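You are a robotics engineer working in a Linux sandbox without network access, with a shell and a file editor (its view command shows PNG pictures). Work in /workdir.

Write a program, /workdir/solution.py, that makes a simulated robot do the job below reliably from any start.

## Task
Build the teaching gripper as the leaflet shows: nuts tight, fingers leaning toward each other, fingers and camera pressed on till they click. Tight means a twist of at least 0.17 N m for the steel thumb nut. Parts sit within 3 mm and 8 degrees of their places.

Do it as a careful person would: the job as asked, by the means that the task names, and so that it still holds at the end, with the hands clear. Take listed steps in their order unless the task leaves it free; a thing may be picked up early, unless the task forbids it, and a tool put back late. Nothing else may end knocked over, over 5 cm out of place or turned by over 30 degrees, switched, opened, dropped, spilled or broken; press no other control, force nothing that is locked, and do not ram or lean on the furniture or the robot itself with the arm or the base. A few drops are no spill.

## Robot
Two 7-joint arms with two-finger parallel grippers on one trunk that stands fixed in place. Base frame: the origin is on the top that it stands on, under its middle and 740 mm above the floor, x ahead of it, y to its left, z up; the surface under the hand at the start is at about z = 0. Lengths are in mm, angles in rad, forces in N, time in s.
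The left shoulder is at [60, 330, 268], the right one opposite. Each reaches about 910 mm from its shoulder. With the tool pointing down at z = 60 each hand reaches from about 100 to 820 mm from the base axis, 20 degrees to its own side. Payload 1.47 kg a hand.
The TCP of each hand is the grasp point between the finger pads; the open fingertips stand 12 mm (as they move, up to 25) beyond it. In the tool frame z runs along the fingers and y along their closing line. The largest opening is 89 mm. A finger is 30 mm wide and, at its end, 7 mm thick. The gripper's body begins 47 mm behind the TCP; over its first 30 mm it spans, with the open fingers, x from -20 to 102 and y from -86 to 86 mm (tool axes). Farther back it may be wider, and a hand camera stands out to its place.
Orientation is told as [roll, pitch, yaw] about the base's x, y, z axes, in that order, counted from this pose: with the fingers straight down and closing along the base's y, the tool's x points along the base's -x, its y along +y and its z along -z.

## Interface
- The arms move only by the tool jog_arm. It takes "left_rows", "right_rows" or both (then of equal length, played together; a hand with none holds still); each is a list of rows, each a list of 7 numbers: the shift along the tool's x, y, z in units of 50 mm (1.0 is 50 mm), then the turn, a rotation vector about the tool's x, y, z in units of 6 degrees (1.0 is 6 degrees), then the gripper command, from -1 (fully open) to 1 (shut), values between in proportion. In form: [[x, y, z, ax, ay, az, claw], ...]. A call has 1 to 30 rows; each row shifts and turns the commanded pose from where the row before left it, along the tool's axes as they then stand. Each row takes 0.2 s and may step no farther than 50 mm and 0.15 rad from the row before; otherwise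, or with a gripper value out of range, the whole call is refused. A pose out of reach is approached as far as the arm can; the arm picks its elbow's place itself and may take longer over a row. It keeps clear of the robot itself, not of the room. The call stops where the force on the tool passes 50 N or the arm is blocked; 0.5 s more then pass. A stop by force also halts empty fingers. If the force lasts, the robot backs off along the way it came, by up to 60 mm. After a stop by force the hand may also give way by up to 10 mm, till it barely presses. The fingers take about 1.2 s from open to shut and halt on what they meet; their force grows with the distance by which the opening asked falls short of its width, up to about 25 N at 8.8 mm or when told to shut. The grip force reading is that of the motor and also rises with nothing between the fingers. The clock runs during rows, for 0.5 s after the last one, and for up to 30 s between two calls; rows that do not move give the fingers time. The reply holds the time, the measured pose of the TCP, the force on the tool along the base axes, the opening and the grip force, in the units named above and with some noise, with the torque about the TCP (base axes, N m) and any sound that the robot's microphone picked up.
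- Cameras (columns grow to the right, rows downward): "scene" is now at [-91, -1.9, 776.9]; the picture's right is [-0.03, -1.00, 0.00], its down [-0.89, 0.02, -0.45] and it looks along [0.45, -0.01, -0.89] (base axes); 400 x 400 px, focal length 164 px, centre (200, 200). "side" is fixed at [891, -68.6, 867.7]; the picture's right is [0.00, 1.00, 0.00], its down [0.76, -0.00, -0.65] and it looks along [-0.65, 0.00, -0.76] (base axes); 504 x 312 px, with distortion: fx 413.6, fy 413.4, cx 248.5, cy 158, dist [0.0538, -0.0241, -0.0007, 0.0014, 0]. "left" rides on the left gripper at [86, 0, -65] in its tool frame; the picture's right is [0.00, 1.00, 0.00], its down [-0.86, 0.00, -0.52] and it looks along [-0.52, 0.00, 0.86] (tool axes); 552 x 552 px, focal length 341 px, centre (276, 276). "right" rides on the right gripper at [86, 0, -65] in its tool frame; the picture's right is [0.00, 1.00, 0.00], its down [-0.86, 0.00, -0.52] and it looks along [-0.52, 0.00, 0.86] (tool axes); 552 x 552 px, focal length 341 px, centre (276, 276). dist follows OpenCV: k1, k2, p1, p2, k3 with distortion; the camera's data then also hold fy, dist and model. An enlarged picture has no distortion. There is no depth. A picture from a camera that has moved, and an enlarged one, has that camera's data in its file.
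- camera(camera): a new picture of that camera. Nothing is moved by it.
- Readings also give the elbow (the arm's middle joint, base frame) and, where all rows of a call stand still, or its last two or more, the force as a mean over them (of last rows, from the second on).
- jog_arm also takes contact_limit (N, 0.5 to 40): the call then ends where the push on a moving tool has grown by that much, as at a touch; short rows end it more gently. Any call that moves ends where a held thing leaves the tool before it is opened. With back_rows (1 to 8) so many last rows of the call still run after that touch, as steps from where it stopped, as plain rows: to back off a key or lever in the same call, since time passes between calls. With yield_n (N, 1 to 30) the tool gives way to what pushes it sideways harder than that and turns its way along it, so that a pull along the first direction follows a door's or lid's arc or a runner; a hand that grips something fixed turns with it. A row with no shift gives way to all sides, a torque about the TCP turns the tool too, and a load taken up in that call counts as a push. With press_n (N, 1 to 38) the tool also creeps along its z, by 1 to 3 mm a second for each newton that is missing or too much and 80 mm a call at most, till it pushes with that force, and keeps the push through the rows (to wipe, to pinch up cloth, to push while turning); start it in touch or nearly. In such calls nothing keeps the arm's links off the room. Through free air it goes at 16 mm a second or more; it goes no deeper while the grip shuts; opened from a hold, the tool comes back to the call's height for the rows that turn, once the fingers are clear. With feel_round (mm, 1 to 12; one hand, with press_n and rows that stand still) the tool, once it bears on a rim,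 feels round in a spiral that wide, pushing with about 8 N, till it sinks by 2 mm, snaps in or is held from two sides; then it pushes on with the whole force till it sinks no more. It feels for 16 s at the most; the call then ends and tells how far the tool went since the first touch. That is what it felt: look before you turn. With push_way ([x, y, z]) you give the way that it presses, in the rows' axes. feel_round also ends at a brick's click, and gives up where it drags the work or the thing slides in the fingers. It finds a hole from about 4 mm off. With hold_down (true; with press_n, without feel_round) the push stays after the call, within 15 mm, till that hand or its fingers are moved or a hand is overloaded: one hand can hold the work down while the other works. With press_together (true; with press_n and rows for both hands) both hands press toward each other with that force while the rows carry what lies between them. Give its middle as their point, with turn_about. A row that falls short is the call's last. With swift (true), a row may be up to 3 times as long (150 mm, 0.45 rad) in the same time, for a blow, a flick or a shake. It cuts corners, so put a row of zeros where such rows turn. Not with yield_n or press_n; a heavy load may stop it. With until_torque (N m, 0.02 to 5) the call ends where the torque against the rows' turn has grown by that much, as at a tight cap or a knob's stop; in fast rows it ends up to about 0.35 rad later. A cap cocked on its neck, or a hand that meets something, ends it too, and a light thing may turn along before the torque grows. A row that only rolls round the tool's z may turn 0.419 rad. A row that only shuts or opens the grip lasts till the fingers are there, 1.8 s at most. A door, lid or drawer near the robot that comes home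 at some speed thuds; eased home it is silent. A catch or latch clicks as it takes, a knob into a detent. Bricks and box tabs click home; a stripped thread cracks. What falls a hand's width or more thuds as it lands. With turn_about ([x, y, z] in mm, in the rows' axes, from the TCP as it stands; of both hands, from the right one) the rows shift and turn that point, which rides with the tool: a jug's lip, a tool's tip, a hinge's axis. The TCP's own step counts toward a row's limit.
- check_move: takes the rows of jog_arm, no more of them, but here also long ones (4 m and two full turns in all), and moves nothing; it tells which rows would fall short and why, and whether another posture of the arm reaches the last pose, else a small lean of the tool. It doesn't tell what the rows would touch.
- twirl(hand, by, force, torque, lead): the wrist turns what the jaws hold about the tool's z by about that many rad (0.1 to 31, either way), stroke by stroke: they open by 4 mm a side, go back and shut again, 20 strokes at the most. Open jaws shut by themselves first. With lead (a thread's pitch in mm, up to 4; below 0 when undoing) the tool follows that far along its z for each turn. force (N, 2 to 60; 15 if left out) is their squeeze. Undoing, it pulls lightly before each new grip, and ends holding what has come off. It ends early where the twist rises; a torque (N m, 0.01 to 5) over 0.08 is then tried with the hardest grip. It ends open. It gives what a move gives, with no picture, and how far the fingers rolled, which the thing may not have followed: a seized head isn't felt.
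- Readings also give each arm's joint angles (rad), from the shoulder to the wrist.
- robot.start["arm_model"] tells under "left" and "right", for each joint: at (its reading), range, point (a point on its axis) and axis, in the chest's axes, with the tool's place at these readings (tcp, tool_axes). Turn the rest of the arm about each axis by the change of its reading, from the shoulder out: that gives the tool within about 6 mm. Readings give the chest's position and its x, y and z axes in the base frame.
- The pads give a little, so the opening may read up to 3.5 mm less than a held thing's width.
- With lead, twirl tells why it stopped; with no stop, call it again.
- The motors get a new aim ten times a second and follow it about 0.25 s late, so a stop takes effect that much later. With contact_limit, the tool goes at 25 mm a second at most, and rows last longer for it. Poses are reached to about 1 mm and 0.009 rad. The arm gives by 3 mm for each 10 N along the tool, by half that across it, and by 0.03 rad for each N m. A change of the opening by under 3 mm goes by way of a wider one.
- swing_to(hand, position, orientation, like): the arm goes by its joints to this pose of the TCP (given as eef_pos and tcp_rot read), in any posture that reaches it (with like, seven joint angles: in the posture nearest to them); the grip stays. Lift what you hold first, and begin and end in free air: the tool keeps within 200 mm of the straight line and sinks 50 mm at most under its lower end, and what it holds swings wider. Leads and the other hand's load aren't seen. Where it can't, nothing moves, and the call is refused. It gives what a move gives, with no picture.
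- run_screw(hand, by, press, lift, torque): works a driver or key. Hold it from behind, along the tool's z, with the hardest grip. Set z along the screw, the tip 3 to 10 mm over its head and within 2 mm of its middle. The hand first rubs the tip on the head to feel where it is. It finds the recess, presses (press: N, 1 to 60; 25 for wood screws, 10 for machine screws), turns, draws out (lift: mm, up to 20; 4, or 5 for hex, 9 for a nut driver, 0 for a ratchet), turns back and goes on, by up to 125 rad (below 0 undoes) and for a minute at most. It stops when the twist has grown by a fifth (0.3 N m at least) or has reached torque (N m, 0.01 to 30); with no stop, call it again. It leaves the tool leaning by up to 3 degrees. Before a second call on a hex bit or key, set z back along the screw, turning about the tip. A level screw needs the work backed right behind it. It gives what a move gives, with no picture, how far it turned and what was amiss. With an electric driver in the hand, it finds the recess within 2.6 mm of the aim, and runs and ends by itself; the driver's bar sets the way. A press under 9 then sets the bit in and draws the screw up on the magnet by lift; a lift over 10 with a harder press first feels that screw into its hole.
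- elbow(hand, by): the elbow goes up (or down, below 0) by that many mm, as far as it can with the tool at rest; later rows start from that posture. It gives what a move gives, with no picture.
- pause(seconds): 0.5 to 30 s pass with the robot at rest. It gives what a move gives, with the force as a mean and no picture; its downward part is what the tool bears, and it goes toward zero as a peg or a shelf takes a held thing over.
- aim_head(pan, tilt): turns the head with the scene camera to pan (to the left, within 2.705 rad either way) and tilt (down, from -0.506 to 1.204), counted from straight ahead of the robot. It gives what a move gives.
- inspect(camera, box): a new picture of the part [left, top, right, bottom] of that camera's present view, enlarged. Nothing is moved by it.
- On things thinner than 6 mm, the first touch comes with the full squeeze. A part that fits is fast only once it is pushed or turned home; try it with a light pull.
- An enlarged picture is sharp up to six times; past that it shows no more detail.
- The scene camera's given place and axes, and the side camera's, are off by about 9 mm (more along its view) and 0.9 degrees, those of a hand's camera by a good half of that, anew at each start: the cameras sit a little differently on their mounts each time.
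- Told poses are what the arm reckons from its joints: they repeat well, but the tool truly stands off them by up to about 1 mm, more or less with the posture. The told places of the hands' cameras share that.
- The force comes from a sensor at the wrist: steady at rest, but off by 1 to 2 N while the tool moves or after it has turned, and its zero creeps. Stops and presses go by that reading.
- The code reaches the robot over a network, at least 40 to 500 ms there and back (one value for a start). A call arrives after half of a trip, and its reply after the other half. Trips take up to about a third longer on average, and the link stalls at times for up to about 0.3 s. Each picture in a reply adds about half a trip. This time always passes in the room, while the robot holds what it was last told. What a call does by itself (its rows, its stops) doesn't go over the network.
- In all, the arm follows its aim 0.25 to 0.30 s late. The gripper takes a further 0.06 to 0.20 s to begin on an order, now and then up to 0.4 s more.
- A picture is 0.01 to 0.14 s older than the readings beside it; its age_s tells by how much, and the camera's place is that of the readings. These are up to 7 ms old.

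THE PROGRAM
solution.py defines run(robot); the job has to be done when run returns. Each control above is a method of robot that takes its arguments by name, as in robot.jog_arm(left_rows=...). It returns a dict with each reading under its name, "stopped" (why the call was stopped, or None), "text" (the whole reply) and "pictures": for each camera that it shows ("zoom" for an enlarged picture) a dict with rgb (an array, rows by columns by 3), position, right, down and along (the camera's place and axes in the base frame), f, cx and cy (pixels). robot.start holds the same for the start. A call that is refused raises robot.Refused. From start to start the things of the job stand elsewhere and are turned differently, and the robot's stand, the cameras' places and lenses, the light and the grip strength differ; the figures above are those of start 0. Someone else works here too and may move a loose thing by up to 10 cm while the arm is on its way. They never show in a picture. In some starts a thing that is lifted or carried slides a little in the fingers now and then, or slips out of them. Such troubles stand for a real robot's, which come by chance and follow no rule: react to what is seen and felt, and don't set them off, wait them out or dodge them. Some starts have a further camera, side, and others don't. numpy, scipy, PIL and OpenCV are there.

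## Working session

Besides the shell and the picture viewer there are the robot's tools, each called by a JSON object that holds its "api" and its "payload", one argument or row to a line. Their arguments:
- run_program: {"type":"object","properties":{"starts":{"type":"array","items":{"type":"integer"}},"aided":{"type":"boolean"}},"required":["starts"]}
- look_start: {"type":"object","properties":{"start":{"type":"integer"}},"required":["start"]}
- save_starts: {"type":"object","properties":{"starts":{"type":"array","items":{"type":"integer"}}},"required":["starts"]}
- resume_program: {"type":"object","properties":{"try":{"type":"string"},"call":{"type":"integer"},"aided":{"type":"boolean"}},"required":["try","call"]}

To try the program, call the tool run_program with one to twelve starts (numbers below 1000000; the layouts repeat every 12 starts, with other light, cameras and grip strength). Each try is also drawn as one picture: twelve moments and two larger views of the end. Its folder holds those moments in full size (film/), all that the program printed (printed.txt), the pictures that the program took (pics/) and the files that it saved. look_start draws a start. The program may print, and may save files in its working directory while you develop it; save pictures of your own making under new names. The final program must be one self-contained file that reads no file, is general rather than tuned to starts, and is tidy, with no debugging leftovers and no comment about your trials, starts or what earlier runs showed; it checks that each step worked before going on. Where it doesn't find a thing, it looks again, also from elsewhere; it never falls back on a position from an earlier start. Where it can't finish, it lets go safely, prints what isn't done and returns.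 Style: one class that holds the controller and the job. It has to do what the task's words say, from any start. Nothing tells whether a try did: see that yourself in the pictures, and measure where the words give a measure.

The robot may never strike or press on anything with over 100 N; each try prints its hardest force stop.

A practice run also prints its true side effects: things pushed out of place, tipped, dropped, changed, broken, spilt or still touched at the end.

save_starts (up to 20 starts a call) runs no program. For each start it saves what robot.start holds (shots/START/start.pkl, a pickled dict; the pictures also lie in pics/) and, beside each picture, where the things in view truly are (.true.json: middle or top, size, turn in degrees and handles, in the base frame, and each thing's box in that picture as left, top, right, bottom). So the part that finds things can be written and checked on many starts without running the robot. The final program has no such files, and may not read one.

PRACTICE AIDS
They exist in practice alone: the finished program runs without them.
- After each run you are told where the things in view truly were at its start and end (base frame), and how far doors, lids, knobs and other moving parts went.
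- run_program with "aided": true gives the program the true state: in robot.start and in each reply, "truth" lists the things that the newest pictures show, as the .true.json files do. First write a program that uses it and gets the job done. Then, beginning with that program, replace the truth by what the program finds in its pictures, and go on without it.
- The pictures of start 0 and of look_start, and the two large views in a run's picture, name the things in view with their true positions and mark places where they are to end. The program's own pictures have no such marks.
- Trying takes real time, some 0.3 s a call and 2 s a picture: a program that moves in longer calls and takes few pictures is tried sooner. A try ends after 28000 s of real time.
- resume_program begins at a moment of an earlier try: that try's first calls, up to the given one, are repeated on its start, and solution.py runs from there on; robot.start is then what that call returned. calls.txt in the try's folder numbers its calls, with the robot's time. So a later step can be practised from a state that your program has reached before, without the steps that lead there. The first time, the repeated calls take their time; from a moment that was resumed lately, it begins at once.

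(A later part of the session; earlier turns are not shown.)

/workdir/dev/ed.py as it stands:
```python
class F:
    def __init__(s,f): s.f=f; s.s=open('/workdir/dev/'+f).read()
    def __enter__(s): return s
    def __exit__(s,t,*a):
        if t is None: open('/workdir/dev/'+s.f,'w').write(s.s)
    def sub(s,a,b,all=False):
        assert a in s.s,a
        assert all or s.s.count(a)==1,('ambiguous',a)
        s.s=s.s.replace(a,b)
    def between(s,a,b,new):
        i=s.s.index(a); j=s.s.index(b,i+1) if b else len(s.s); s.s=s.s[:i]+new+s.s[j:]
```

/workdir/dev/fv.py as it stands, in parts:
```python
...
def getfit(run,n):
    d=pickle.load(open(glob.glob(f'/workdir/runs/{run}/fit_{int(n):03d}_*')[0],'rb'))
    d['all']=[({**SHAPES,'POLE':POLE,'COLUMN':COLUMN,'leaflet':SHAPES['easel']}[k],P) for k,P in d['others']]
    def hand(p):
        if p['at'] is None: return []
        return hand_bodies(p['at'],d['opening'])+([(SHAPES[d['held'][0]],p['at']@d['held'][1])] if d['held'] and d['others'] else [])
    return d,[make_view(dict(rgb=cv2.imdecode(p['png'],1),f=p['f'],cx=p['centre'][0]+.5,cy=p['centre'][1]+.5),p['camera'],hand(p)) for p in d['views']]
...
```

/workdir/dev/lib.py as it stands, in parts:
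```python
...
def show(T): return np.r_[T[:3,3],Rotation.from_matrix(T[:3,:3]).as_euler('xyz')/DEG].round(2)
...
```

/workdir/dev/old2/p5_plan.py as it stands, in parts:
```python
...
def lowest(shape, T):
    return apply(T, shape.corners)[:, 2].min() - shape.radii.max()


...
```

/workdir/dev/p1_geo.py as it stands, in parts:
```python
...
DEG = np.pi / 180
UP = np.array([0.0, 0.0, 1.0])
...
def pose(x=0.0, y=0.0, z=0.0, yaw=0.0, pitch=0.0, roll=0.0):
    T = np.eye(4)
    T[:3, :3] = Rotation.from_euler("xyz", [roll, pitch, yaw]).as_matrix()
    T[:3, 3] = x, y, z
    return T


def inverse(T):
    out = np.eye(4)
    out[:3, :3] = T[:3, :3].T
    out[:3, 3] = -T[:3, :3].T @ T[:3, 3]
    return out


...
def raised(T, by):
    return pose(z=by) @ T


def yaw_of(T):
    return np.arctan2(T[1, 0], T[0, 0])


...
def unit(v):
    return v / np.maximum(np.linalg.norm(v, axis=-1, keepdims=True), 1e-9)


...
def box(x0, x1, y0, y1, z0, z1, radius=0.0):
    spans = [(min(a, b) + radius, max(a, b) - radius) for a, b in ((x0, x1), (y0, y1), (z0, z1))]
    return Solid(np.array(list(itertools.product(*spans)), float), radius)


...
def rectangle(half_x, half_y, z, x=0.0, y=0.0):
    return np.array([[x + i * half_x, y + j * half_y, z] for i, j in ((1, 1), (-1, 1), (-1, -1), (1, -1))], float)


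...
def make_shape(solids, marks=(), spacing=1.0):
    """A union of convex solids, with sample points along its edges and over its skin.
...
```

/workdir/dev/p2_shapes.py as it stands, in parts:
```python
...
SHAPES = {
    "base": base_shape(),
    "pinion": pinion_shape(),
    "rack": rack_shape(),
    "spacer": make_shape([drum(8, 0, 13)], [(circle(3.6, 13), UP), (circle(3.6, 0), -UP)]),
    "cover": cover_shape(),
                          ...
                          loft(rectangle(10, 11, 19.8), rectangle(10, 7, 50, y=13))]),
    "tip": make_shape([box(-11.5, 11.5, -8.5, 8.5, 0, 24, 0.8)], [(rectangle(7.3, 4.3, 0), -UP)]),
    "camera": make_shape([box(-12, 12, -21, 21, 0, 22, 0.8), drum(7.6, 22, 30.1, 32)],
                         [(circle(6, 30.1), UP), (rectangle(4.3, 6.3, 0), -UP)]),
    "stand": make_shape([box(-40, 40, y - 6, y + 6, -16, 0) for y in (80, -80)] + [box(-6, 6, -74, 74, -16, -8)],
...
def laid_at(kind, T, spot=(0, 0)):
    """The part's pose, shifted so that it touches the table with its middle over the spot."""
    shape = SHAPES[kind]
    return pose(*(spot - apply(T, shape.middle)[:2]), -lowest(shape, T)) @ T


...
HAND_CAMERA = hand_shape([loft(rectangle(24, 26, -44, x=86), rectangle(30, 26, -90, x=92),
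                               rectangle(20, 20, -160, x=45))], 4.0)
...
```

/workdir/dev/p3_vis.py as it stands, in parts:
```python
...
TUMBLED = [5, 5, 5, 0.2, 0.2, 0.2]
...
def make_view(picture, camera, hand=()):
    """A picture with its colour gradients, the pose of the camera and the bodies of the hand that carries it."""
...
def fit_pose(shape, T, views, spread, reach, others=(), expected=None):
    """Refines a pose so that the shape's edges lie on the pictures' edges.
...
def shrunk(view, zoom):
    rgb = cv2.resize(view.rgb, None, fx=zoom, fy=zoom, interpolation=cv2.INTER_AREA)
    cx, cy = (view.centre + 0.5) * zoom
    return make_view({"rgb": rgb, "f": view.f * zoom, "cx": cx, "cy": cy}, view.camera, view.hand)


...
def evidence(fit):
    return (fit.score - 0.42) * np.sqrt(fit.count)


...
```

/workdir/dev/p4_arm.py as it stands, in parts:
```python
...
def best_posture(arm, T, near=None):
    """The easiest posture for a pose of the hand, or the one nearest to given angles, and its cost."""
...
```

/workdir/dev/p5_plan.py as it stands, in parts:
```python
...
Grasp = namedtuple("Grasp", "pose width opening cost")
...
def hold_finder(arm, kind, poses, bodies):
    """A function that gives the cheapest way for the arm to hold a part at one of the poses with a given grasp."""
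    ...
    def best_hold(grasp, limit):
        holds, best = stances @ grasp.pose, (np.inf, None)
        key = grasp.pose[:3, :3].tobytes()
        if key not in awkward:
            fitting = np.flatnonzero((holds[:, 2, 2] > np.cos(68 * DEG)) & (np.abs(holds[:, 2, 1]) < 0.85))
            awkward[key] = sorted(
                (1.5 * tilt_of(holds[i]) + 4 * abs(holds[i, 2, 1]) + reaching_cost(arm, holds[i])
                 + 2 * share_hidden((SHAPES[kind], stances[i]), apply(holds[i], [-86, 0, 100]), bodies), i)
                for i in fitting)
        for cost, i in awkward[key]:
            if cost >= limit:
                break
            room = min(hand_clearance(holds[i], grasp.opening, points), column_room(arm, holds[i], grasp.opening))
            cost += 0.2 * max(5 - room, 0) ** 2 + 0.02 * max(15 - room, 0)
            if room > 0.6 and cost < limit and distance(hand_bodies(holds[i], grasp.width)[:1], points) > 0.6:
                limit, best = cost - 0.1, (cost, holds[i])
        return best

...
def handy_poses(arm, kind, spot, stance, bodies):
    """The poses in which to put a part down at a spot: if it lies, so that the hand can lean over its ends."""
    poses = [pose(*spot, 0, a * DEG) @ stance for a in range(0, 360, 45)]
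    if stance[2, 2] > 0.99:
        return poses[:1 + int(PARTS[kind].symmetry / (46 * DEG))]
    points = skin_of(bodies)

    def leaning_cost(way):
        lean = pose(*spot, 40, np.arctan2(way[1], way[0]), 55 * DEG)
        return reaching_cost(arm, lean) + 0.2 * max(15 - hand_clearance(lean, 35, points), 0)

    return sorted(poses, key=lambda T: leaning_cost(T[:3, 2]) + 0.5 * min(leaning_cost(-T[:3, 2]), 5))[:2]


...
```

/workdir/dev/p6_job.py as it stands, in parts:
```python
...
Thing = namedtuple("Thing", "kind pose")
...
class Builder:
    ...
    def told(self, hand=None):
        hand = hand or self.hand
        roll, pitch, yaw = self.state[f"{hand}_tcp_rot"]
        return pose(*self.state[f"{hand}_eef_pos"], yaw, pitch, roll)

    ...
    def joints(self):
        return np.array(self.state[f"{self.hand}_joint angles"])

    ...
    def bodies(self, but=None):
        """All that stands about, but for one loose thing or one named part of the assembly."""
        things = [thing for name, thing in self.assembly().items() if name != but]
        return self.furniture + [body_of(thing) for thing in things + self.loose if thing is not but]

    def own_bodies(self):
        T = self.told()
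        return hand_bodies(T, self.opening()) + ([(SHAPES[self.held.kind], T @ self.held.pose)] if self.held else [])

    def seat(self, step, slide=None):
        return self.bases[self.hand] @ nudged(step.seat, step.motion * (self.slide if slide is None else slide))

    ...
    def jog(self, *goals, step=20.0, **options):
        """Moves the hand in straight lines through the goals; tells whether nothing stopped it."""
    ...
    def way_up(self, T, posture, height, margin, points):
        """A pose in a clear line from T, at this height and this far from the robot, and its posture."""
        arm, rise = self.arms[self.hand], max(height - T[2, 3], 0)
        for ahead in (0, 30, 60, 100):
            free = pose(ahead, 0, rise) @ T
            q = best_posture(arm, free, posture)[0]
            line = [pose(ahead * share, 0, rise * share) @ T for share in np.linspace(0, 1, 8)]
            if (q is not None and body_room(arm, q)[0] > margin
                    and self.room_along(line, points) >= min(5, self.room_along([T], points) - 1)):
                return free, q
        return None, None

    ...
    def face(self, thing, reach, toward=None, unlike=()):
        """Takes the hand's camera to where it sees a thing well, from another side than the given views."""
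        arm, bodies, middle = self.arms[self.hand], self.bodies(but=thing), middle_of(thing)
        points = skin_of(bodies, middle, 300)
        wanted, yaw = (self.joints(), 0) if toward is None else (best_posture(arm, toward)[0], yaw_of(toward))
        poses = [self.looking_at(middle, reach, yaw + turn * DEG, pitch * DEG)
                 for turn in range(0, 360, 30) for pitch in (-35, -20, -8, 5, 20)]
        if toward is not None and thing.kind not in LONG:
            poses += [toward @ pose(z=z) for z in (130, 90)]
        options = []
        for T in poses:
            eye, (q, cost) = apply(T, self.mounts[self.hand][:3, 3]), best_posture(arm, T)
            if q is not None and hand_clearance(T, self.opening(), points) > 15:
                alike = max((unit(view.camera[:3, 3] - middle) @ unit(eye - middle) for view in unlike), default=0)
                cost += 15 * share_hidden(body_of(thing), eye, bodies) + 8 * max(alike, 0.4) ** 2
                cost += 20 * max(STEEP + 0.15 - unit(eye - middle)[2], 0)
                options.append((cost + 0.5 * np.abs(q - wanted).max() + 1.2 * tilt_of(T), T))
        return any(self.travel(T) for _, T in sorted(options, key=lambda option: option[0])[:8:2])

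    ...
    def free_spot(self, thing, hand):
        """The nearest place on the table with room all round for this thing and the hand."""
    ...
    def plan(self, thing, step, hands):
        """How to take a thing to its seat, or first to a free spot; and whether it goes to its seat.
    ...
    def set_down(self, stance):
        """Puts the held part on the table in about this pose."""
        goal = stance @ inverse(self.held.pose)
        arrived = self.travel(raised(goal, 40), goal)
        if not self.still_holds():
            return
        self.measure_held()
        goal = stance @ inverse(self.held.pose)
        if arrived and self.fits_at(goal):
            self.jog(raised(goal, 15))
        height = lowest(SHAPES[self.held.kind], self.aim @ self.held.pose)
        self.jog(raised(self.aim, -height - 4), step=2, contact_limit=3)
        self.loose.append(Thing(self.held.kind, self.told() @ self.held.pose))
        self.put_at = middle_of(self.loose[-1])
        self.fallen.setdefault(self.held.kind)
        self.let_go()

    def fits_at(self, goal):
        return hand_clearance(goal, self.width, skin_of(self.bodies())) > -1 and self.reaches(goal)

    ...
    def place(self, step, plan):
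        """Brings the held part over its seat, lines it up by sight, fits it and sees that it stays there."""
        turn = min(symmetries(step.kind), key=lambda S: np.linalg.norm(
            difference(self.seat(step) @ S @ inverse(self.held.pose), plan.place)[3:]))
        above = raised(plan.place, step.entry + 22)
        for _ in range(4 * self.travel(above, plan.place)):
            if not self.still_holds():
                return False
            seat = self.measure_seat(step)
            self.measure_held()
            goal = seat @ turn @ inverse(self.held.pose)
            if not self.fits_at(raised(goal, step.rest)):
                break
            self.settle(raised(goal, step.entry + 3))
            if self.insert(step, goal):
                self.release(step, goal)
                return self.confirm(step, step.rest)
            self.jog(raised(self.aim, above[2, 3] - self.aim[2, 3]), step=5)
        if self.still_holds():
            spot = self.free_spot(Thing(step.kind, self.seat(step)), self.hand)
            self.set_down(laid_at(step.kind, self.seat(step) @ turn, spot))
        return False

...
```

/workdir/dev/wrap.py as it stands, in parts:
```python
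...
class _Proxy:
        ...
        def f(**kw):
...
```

```bash
cd /workdir/dev; python - <<'E'
from ed import F
with F('p5_plan.py') as f:
    f.sub('poses = [pose(*spot, 0, a * DEG) @ stance','poses = [pose(*spot, 9, a * DEG) @ stance')
    f.sub('The poses in which to put a part down at a spot: if it lies, so that the hand can lean over its ends','The poses, just over a spot, from which to put a part down: if it lies, with room to lean over its ends')
with F('p6_job.py') as f:
    f.sub('''        height = lowest(SHAPES[self.held.kind], self.aim @ self.held.pose)
        self.jog(raised(self.aim, -height - 4), step=2, contact_limit=3)
''','''        *hand, part = [lowest(*body) for body in [(HAND_CAMERA, self.told()), *self.own_bodies()]]
        self.jog(raised(self.aim, -min(part + 4, min(hand) - 0.5)), step=2, contact_limit=3)
''')
    f.sub('''    def fits_at(self''','''    def put_back(self):
        """Puts the held part at a free spot, upright if the hand can."""
        (kind, in_hand), arm, bodies = self.held, self.arms[self.hand], self.bodies()
        spot = self.free_spot(Thing(kind, self.aim @ in_hand), self.hand)
        best_hold = hold_finder(arm, kind, handy_poses(arm, kind, spot, laid_at(kind, pose()), bodies), bodies)
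        hold = best_hold(Grasp(inverse(in_hand), self.width, self.width + 8, 0), 15)[1]
        self.set_down(raised(laid_at(kind, self.aim @ in_hand, spot), 9) if hold is None else hold @ in_hand)

    def fits_at(self''')
    f.sub('''            spot = self.free_spot(Thing(step.kind, self.seat(step)), self.hand)
            self.set_down(laid_at(step.kind, self.seat(step) @ turn, spot))
''','''            self.put_back()
''')
    f.sub('above = raised(plan.place, step.entry + 22)','above = raised(plan.place, step.entry + (34 if step.kind == "rack" else 22))')
    f.sub('''        wanted, yaw = (self.joints(), 0) if toward is None else (best_posture(arm, toward)[0], yaw_of(toward))
''','''        wanted, yaw = (self.joints(), 0) if toward is None else (best_posture(arm, toward)[0], yaw_of(toward))
        if wanted is None:
            return False
''')
    f.between('''        for ahead in (0, 30, 60, 100):''','''            if (q is not None and body_room''','''        ahead, inward = np.eye(2)[0], unit(arm.points[0, :2] - T[:2, 3])
        for shift in (0 * ahead, 30 * ahead, 60 * ahead, 100 * ahead, 50 * inward, 120 * inward):
            line = [pose(*shift * share, rise * share) @ T for share in np.linspace(0, 1, 8)]
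            q = best_posture(arm, line[-1], posture)[0]
''')
    f.sub('return free, q','return line[-1], q')
E
sed -i "s/^    home=.*/    home=([t for t in all0 if t.kind==step.kind] or [Thing('',pose(250,200))])[0]/" t_chain.py
(timeout 500 python t_chain.py 0 "nut 4" "spacer 4" pinion > b.txt 2>&1 &); timeout 500 python t_chain.py 0 "finger 2" "tip 2" "rack 2"; cat b.txt
```

```text
finger 2 [416. 325.  11. 180.  89. 149.]
    False left 2.4 g1.0 w68 [  20.   -1.    0. -121.] [ 29.  -1.   0. -45.] up -0.0 5s
    True left 8.9 g3.7 w24 [43. -0. 46. 45.] [ 92.  -0. -45. 180.] up 1.0 3s
finger 2 [430. 311.  11. 180. -89.  15.]
    False left 6.7 g2.4 w24 [  34.    0.  -31. -165.] [28. -0. 60. 45.] up 1.0 4s
    True left 1.5 g0.0 w22 [ 36.   0.   0. 135.] [ 98.   0.   0. -90.] up 1.0 1s
finger 2 [471. 305.  19. 113.   0.  10.]
    False left 1.8 g0.1 w22 [ 29.   0.  -7. -80.] [38.  0. -7. 90.] up -0.4 8s
   NOPLAN
finger 2 [ 431.  317.   12.  -80.    0. -126.]
    True left 6.0 g0.7 w22 [ 31.  -0.  35. -36.] [ 98.   0. -45. -90.] up 1.0 1s
tip 2 [259.  72.   8. -90.   0.  -0.]
    True left 8.9 g3.0 w23 [28. -0. 68. 90.] [150.  -0. -22.  90.] up 1.0 3s
tip 2 [235. 140.  12.  23.  90.   0.]
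    False left 1.8 g0.1 w17 [ 27.   0.   0. -23.] [36.  0.  0. 90.] up 0.0 5s
    True left 6.0 g0.0 w17 [28. -0. 60. 90.] [148.  -0. -30. 180.] up 1.0 3s
tip 2 [233. 103.  24. 180.   0. -64.]
    False left 1.5 g0.2 w17 [ 28.   0.   0. 116.] [37.  0.  0. 90.] up -1.0 15s
    False left 5.9 g0.0 w17 [ 32.   0. -30.  90.] [28.  0. 60. 90.] up 0.0 20s
    True right 5.2 g0.0 w17 [ 28.   0.  60. -90.] [148.  -0. -30. 180.] up 1.0 3s
rack 2 [174. 179.  32. 180. -45. 104.]
    False left 5.8 g0.2 w16 [ 39.   0.  -0. 104.] [ 56.  -0. -45.  45.] up 0.0 9s
    True left 5.7 g0.6 w16 [41. -0. 68. 45.] [ 79.   0. -22.  -0.] up 1.0 2s
rack 2 [232. 155.  10. -90.  72. -51.]
    False left 10.4 g2.1 w16 [ 32. -18.   0.  39.] [ 41. -18.   0. 108.] up 0.0 4s
    True left 11.7 g1.9 w16 [ 31. -33.  56.  80.] [ 83.  -0. -30. 180.] up 1.0 3s
rack 2 [225. 165.  34. 163. -90.   0.]
    False left 1.9 g0.0 w16 [ 49.  -0.   0. -17.] [58.  0.  0. 90.] up 0.0 4s
    True left 6.4 g0.6 w16 [41. -0. 68. 90.] [ 79.   0. -22.  -0.] up 1.0 2s
nut 4 [ 251. -289.   16. -180.    0. -165.]
    False right 6.5 g1.6 w24 [ 28.   0.  60. -30.] [ 35.   4. -30.  69.] up -0.0 14s
    True right 6.2 g0.8 w24 [  36.   -4.  -30. -107.] [  90.    0.   60. -135.] up 1.0 6s
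nut 4 [ 184. -230.    7.   26.   52.  -18.]
    True right 5.2 g0.6 w24 [ 30.   6.  56. -43.] [  91.    0.    0. -135.] up 1.0 8s
nut 4 [ 256. -244.   12.   90.   71.  -93.]
    False right 2.4 g0.2 w24 [ 33.   4. -15. 176.] [ 42.   4. -15. 160.] up -0.0 16s
    True right 7.1 g0.8 w24 [ 36.  -4. -30. -17.] [  90.    0.   60. -135.] up 1.0 8s
spacer 4 [ 359. -137.    8.  -90.  -79.   80.]
    False right 6.2 g1.3 w16 [32.  4. 30. -8.] [ 41.  -4.  30. -58.] up -0.0 21s
    False right 5.4 g0.8 w16 [ 31.  -7.  60. -63.] [  32.    0.  -30. -150.] up -1.0 21s
```

```bash
cd /workdir/dev; pkill -f t_chain; sed -i 's/np.cos(68 \* DEG)/np.cos(70 * DEG)/' p5_plan.py; cat > t.py <<'E'
from fv import *
import warnings; warnings.filterwarnings("ignore","Gimbal")
for f in sorted(glob.glob('/workdir/runs/016*/fit_*any_way_up_tip*')+glob.glob('/workdir/runs/01[24]*/fit_*any_way_up_tip*')):
    run,n=f.split('/')[-2],f.split('fit_')[1][:3]; d,vs=getfit(run,n); sh=SHAPES['tip']
    a=[fit_pose(sh,d['fit']@S,vs,TUMBLED,1.5,d['all']) for S in (pose(),pose(z=24,roll=np.pi))]
    print(run,n,show(d['fit']).round(),['%.3f %d %.2f'%(x.score,x.count,evidence(x)) for x in a])
E
python t.py; G=0.45 RAW=1 C=6 S=260 python fv.py 016_start31 207 211 016_start39 262 016_start34 213
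```

```text
016_start31 197 [139.  28.   8.  90.  -0.  56.] ['0.814 436 8.24', '0.770 456 7.47']
016_start31 204 [262.  11.   0.   1.  -1.  -3.] ['0.807 385 7.59', '0.718 443 6.28']
016_start31 207 [220. -10.   8.  90.   0.  41.] ['0.809 456 8.30', '0.791 436 7.76']
016_start31 211 [210. -57.   9.  90.  -0. 180.] ['0.740 441 6.72', '0.734 422 6.46']
016_start34 213 [281. -75.   8.  90.  -0. -76.] ['0.891 417 9.63', '0.810 475 8.51']
016_start39 262 [ 193.   84.    9.   90.   -0. -142.] ['0.861 436 9.21', '0.816 456 8.45']
016_start39 266 [179.  72.   8. -89.  -0. 180.] ['0.784 422 7.48', '0.769 422 7.17']
```

View /workdir/pics/a.png

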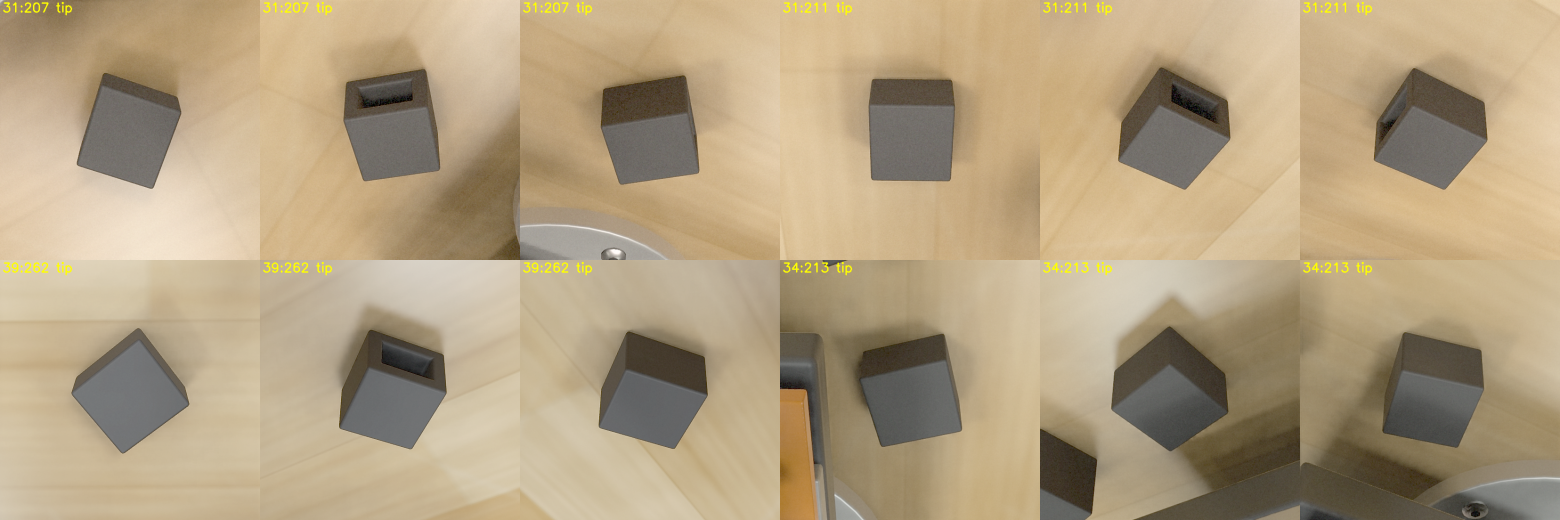

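```bash
cd /workdir/dev; cat > t.py <<'E'
from fv import *
import warnings; warnings.filterwarnings("ignore","Gimbal")
D=[getfit(f.split('/')[-2],f.split('fit_')[1][:3]) for f in sorted(glob.glob('/workdir/runs/016*/fit_*any_way_up_tip*'))]
def br(v,g):
    cx,cy=v.centre+.5
    return make_view(dict(rgb=255*(v.rgb/255)**g,f=v.f,cx=cx,cy=cy),v.camera,v.hand)
for g,z in ((1,1),(.5,1),(1,.5),(.5,.5)):
  for e in (0,.5,1):
    sh=make_shape([box(-11.5, 11.5, -8.5, 8.5, 0, 24, 0.8)], [(rectangle(7.3+e, 4.3+e, 0), -UP)]); out=[]
    for d,vs in D:
        vs=[br(shrunk(v,z),g) for v in vs]; M=pose(z=12)
        a=[evidence(fit_pose(sh,d['fit']@M@S@inverse(M),vs,TUMBLED,1.5,d['all'])) for S in (pose(),pose(roll=np.pi),pose(pitch=np.pi/2),pose(pitch=-np.pi/2))]
        out.append(a[0]-max(a[1:]))
    print(g,z,e,np.round(out,2))
E
python t.py
```

```text
1 1 0 [0.77 1.31 0.54 0.26 1.12 0.76 0.31]
1 1 0.5 [0.85 1.43 0.71 0.46 1.2  1.13 0.54]
1 1 1 [0.77 1.56 0.29 0.13 1.22 0.65 0.44]
0.5 1 0 [0.77 1.44 0.43 0.29 1.1  0.94 0.46]
0.5 1 0.5 [0.81 1.58 0.6  0.5  1.18 1.15 0.68]
0.5 1 1 [0.78 1.67 0.31 0.18 1.2  0.7  0.46]
1 0.5 0 [0.9  1.57 0.59 0.44 1.22 0.98 0.5 ]
1 0.5 0.5 [1.01 1.69 0.78 0.6  1.28 1.19 0.76]
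1 0.5 1 [0.98 1.83 0.4  0.2  1.29 0.69 0.47]
0.5 0.5 0 [0.92 1.61 0.58 0.53 1.15 0.97 0.5 ]
0.5 0.5 0.5 [1.02 1.74 0.83 0.73 1.21 1.23 0.79]
0.5 0.5 1 [0.96 1.89 0.41 0.28 1.24 0.72 0.5 ]
```

```bash
cd /workdir/dev; sed -i 's/rectangle(7.3, 4.3, 0)/rectangle(7.8, 4.8, 0)/; s/rectangle(4.3, 6.3, 0)/rectangle(4.8, 6.8, 0)/' p2_shapes.py; cl(){ sed -E 's/^ *//; s/ M\[[^]]*\]//; s/stops so far[^N]*N//; s/jog_arm //; s/\.[0-9]+([], ])/\1/g' | cut -c1-${1:-230}; }; grep -B9 "passed its limit" ../runs/016_start31/log.txt | cl; echo; grep -B7 "passed its limit\|was blocked" ../runs/016_start39/log.txt | cl
```

```text
<park False 
>face (camera, [384 107 0 0 -0 95]) 227 [388 107 36 0 0 5]
>travel [409 156 150 -0 20 65]
#1812 left_rows=30 t5190 [416, 163, 149] [ 0 22 64] F[15, 17, -3] op 33 gf 0 
#1813 left_rows=3 t5192 [416, 163, 149] [ 0 22 64] F[15, 17, -2] op 33 gf 0 
<travel False 
>travel [439 110 150 0 20 5]
#1814 SHORT of {'left_rows': 29} left hand would fall short: row 4 (row 4: the arm would meet the other arm; short by 26 mm and 0 rad; another posture of the arm reaches the last pose)
#1815 SHORT of {'left_rows': 29} left hand would fall short: row 6, 7, 8, 9, 10, 11, 12, 13, 14, 15, 16, 17, 18, 19, 20, 21 (row 6: the arm would meet the other arm; short by 21 mm and 0 rad; another posture of the arm reaches the
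#1817 left_rows=11 t5194 [419, 166, 175] [-0 23 62] F[-0, 1, -0] op 33 gf 0   STOP:row 4 : the force on the tool passed its limit at 60 N (the readings are from after the stop) (hand on the other arm)

#678 inspect camera=right box=[177, 209, 343, 375] 
truth [('spacer', [304, -93, 51], -57, 0), ('nut', [303, -93, 77], 12, 0)]
FIT88 pick nut Fit([302 -93 68 -0 -0 -127] sc 0 seen 1 n 148) moved [-0 -0  0] [-0.   -0  1]
FIT89 pick nut Fit([302 -93 68 -0 -0 -130] sc 0 seen 1 n 296) moved [-0 -0  0] [-0 -0 -1]
#679 right_rows=2 t1814 [302, -92, 136] [  -0   -0 -158] F[-0, -0, 0] op 34 gf 0 
#680 right_rows=10 contact_limit=8 t1817 [302, -92, 97] [  -0   -0 -157] F[0, -0, 0] op 34 gf 0 
#681 right_rows=3 t1819 [302, -93, 97] [  -0   -0 -157] F[0, -1, 0] op 23 gf 27 
#682 right_rows=8 t1820 [300, -94, 104] [  -0   -0 -157] F[-1, -1, 2] op 23 gf 27   STOP:row 4 : the force on the tool passed its limit at 50 N (the readings are from after the stop)
>still_holds
#683 right_rows=2 t1821 [300, -94, 104] [  -0   -0 -157] F[-1, -1, 2] op 23 gf 28 
<pick True 
<fetch Plan(1 right g[0 0 28 0 0 0] w24 pick[303 -93 96 -0 -0 -158] place[303 -93 90 0 0 -134]) cpu 20
>place nut 2 Plan(1 right g[0 0 28 0 0 0] w24 pick[303 -93 96 -0 -0 -158] place[303 -93 90 0 0 -134])
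>travel [303 -93 125 0 0 -134] [303 -93 90 0 0 -134]
#685 right_rows=30 t1824 [300, -94, 106] [  -0   -0 -157] F[-0, 0, -1] op 23 gf 28   STOP:row 2 : the force on the tool passed its limit at 50 N (the readings are from after the stop)
--
#2298 right_rows=30 t6287 [445, 148, 134] [  0 -20 119] F[-0, -0, -0] op 50 gf 0 
#2299 right_rows=5 t6288 [445, 148, 134] [  0 -20 119] F[-0, 0, -0] op 50 gf 0 
<face True 
#2300 inspect camera=right box=[193, 131, 359, 297] 
>face (camera, [422 179 11 -92 90 -163]) 197 unlike=(view, view)
>travel [410 146 135 0 -20 30]
#2302 right_rows=30 t6296 [435, 136, 127] [  4   9 -96] F[0, 0, 0] op 50 gf 0 
#2303 right_rows=30 t6300 [422, 141, 131] [ 12 -10 -16] F[-0, 0, 0] op 50 gf 0   STOP:row 18 : the arm was blocked (arm near the other arm)
```

```bash
cd /workdir/dev; ls; wc -l p*.py; ls ../runs
```

```text
a.txt
an.py
b.txt
cal.pkl
ed.py
fit_base.py
fit_jaw.py
fit_parts.py
fv.py
he0_left.npy
he0_right.npy
lib.py
mini.py
mk.py
old1
old2
old3
p1_geo.py
p2_shapes.py
p3_vis.py
p4_arm.py
p5_plan.py
p6_job.py
pfit.py
sc.py
sec.sh
sheet.py
t.py
t_bound.py
t_cal.py
t_chain.py
t_col.py
t_det.py
t_p.py
t_plan.py
t_tum.py
wrap.py
x_chk.py
x_col.py
x_collect.py
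x_drop.py
x_rack.py
x_scatter.py
  178 p1_geo.py
  190 p2_shapes.py
  404 p3_vis.py
  133 p4_arm.py
  142 p5_plan.py
  771 p6_job.py
   35 pfit.py
 1853 total
002_start0
003_start0
004_start0
005_start0
006_start0
007_start10
008_start0
008_start1
008_start11
008_start2
008_start3
008_start4
008_start5
008_start6
008_start7
008_start8
008_start9
009_start1
009_start6
010_start6
011_start12
011_start14
011_start15
011_start16
011_start19
011_start20
011_start22
011_start23
012_start13
012_start15
012_start17
012_start19
012_start21
013_start17
014_start17
014_start19
014_start24
014_start26
014_start28
014_start32
015_start19
016_start31
016_start34
016_start37
016_start39
```

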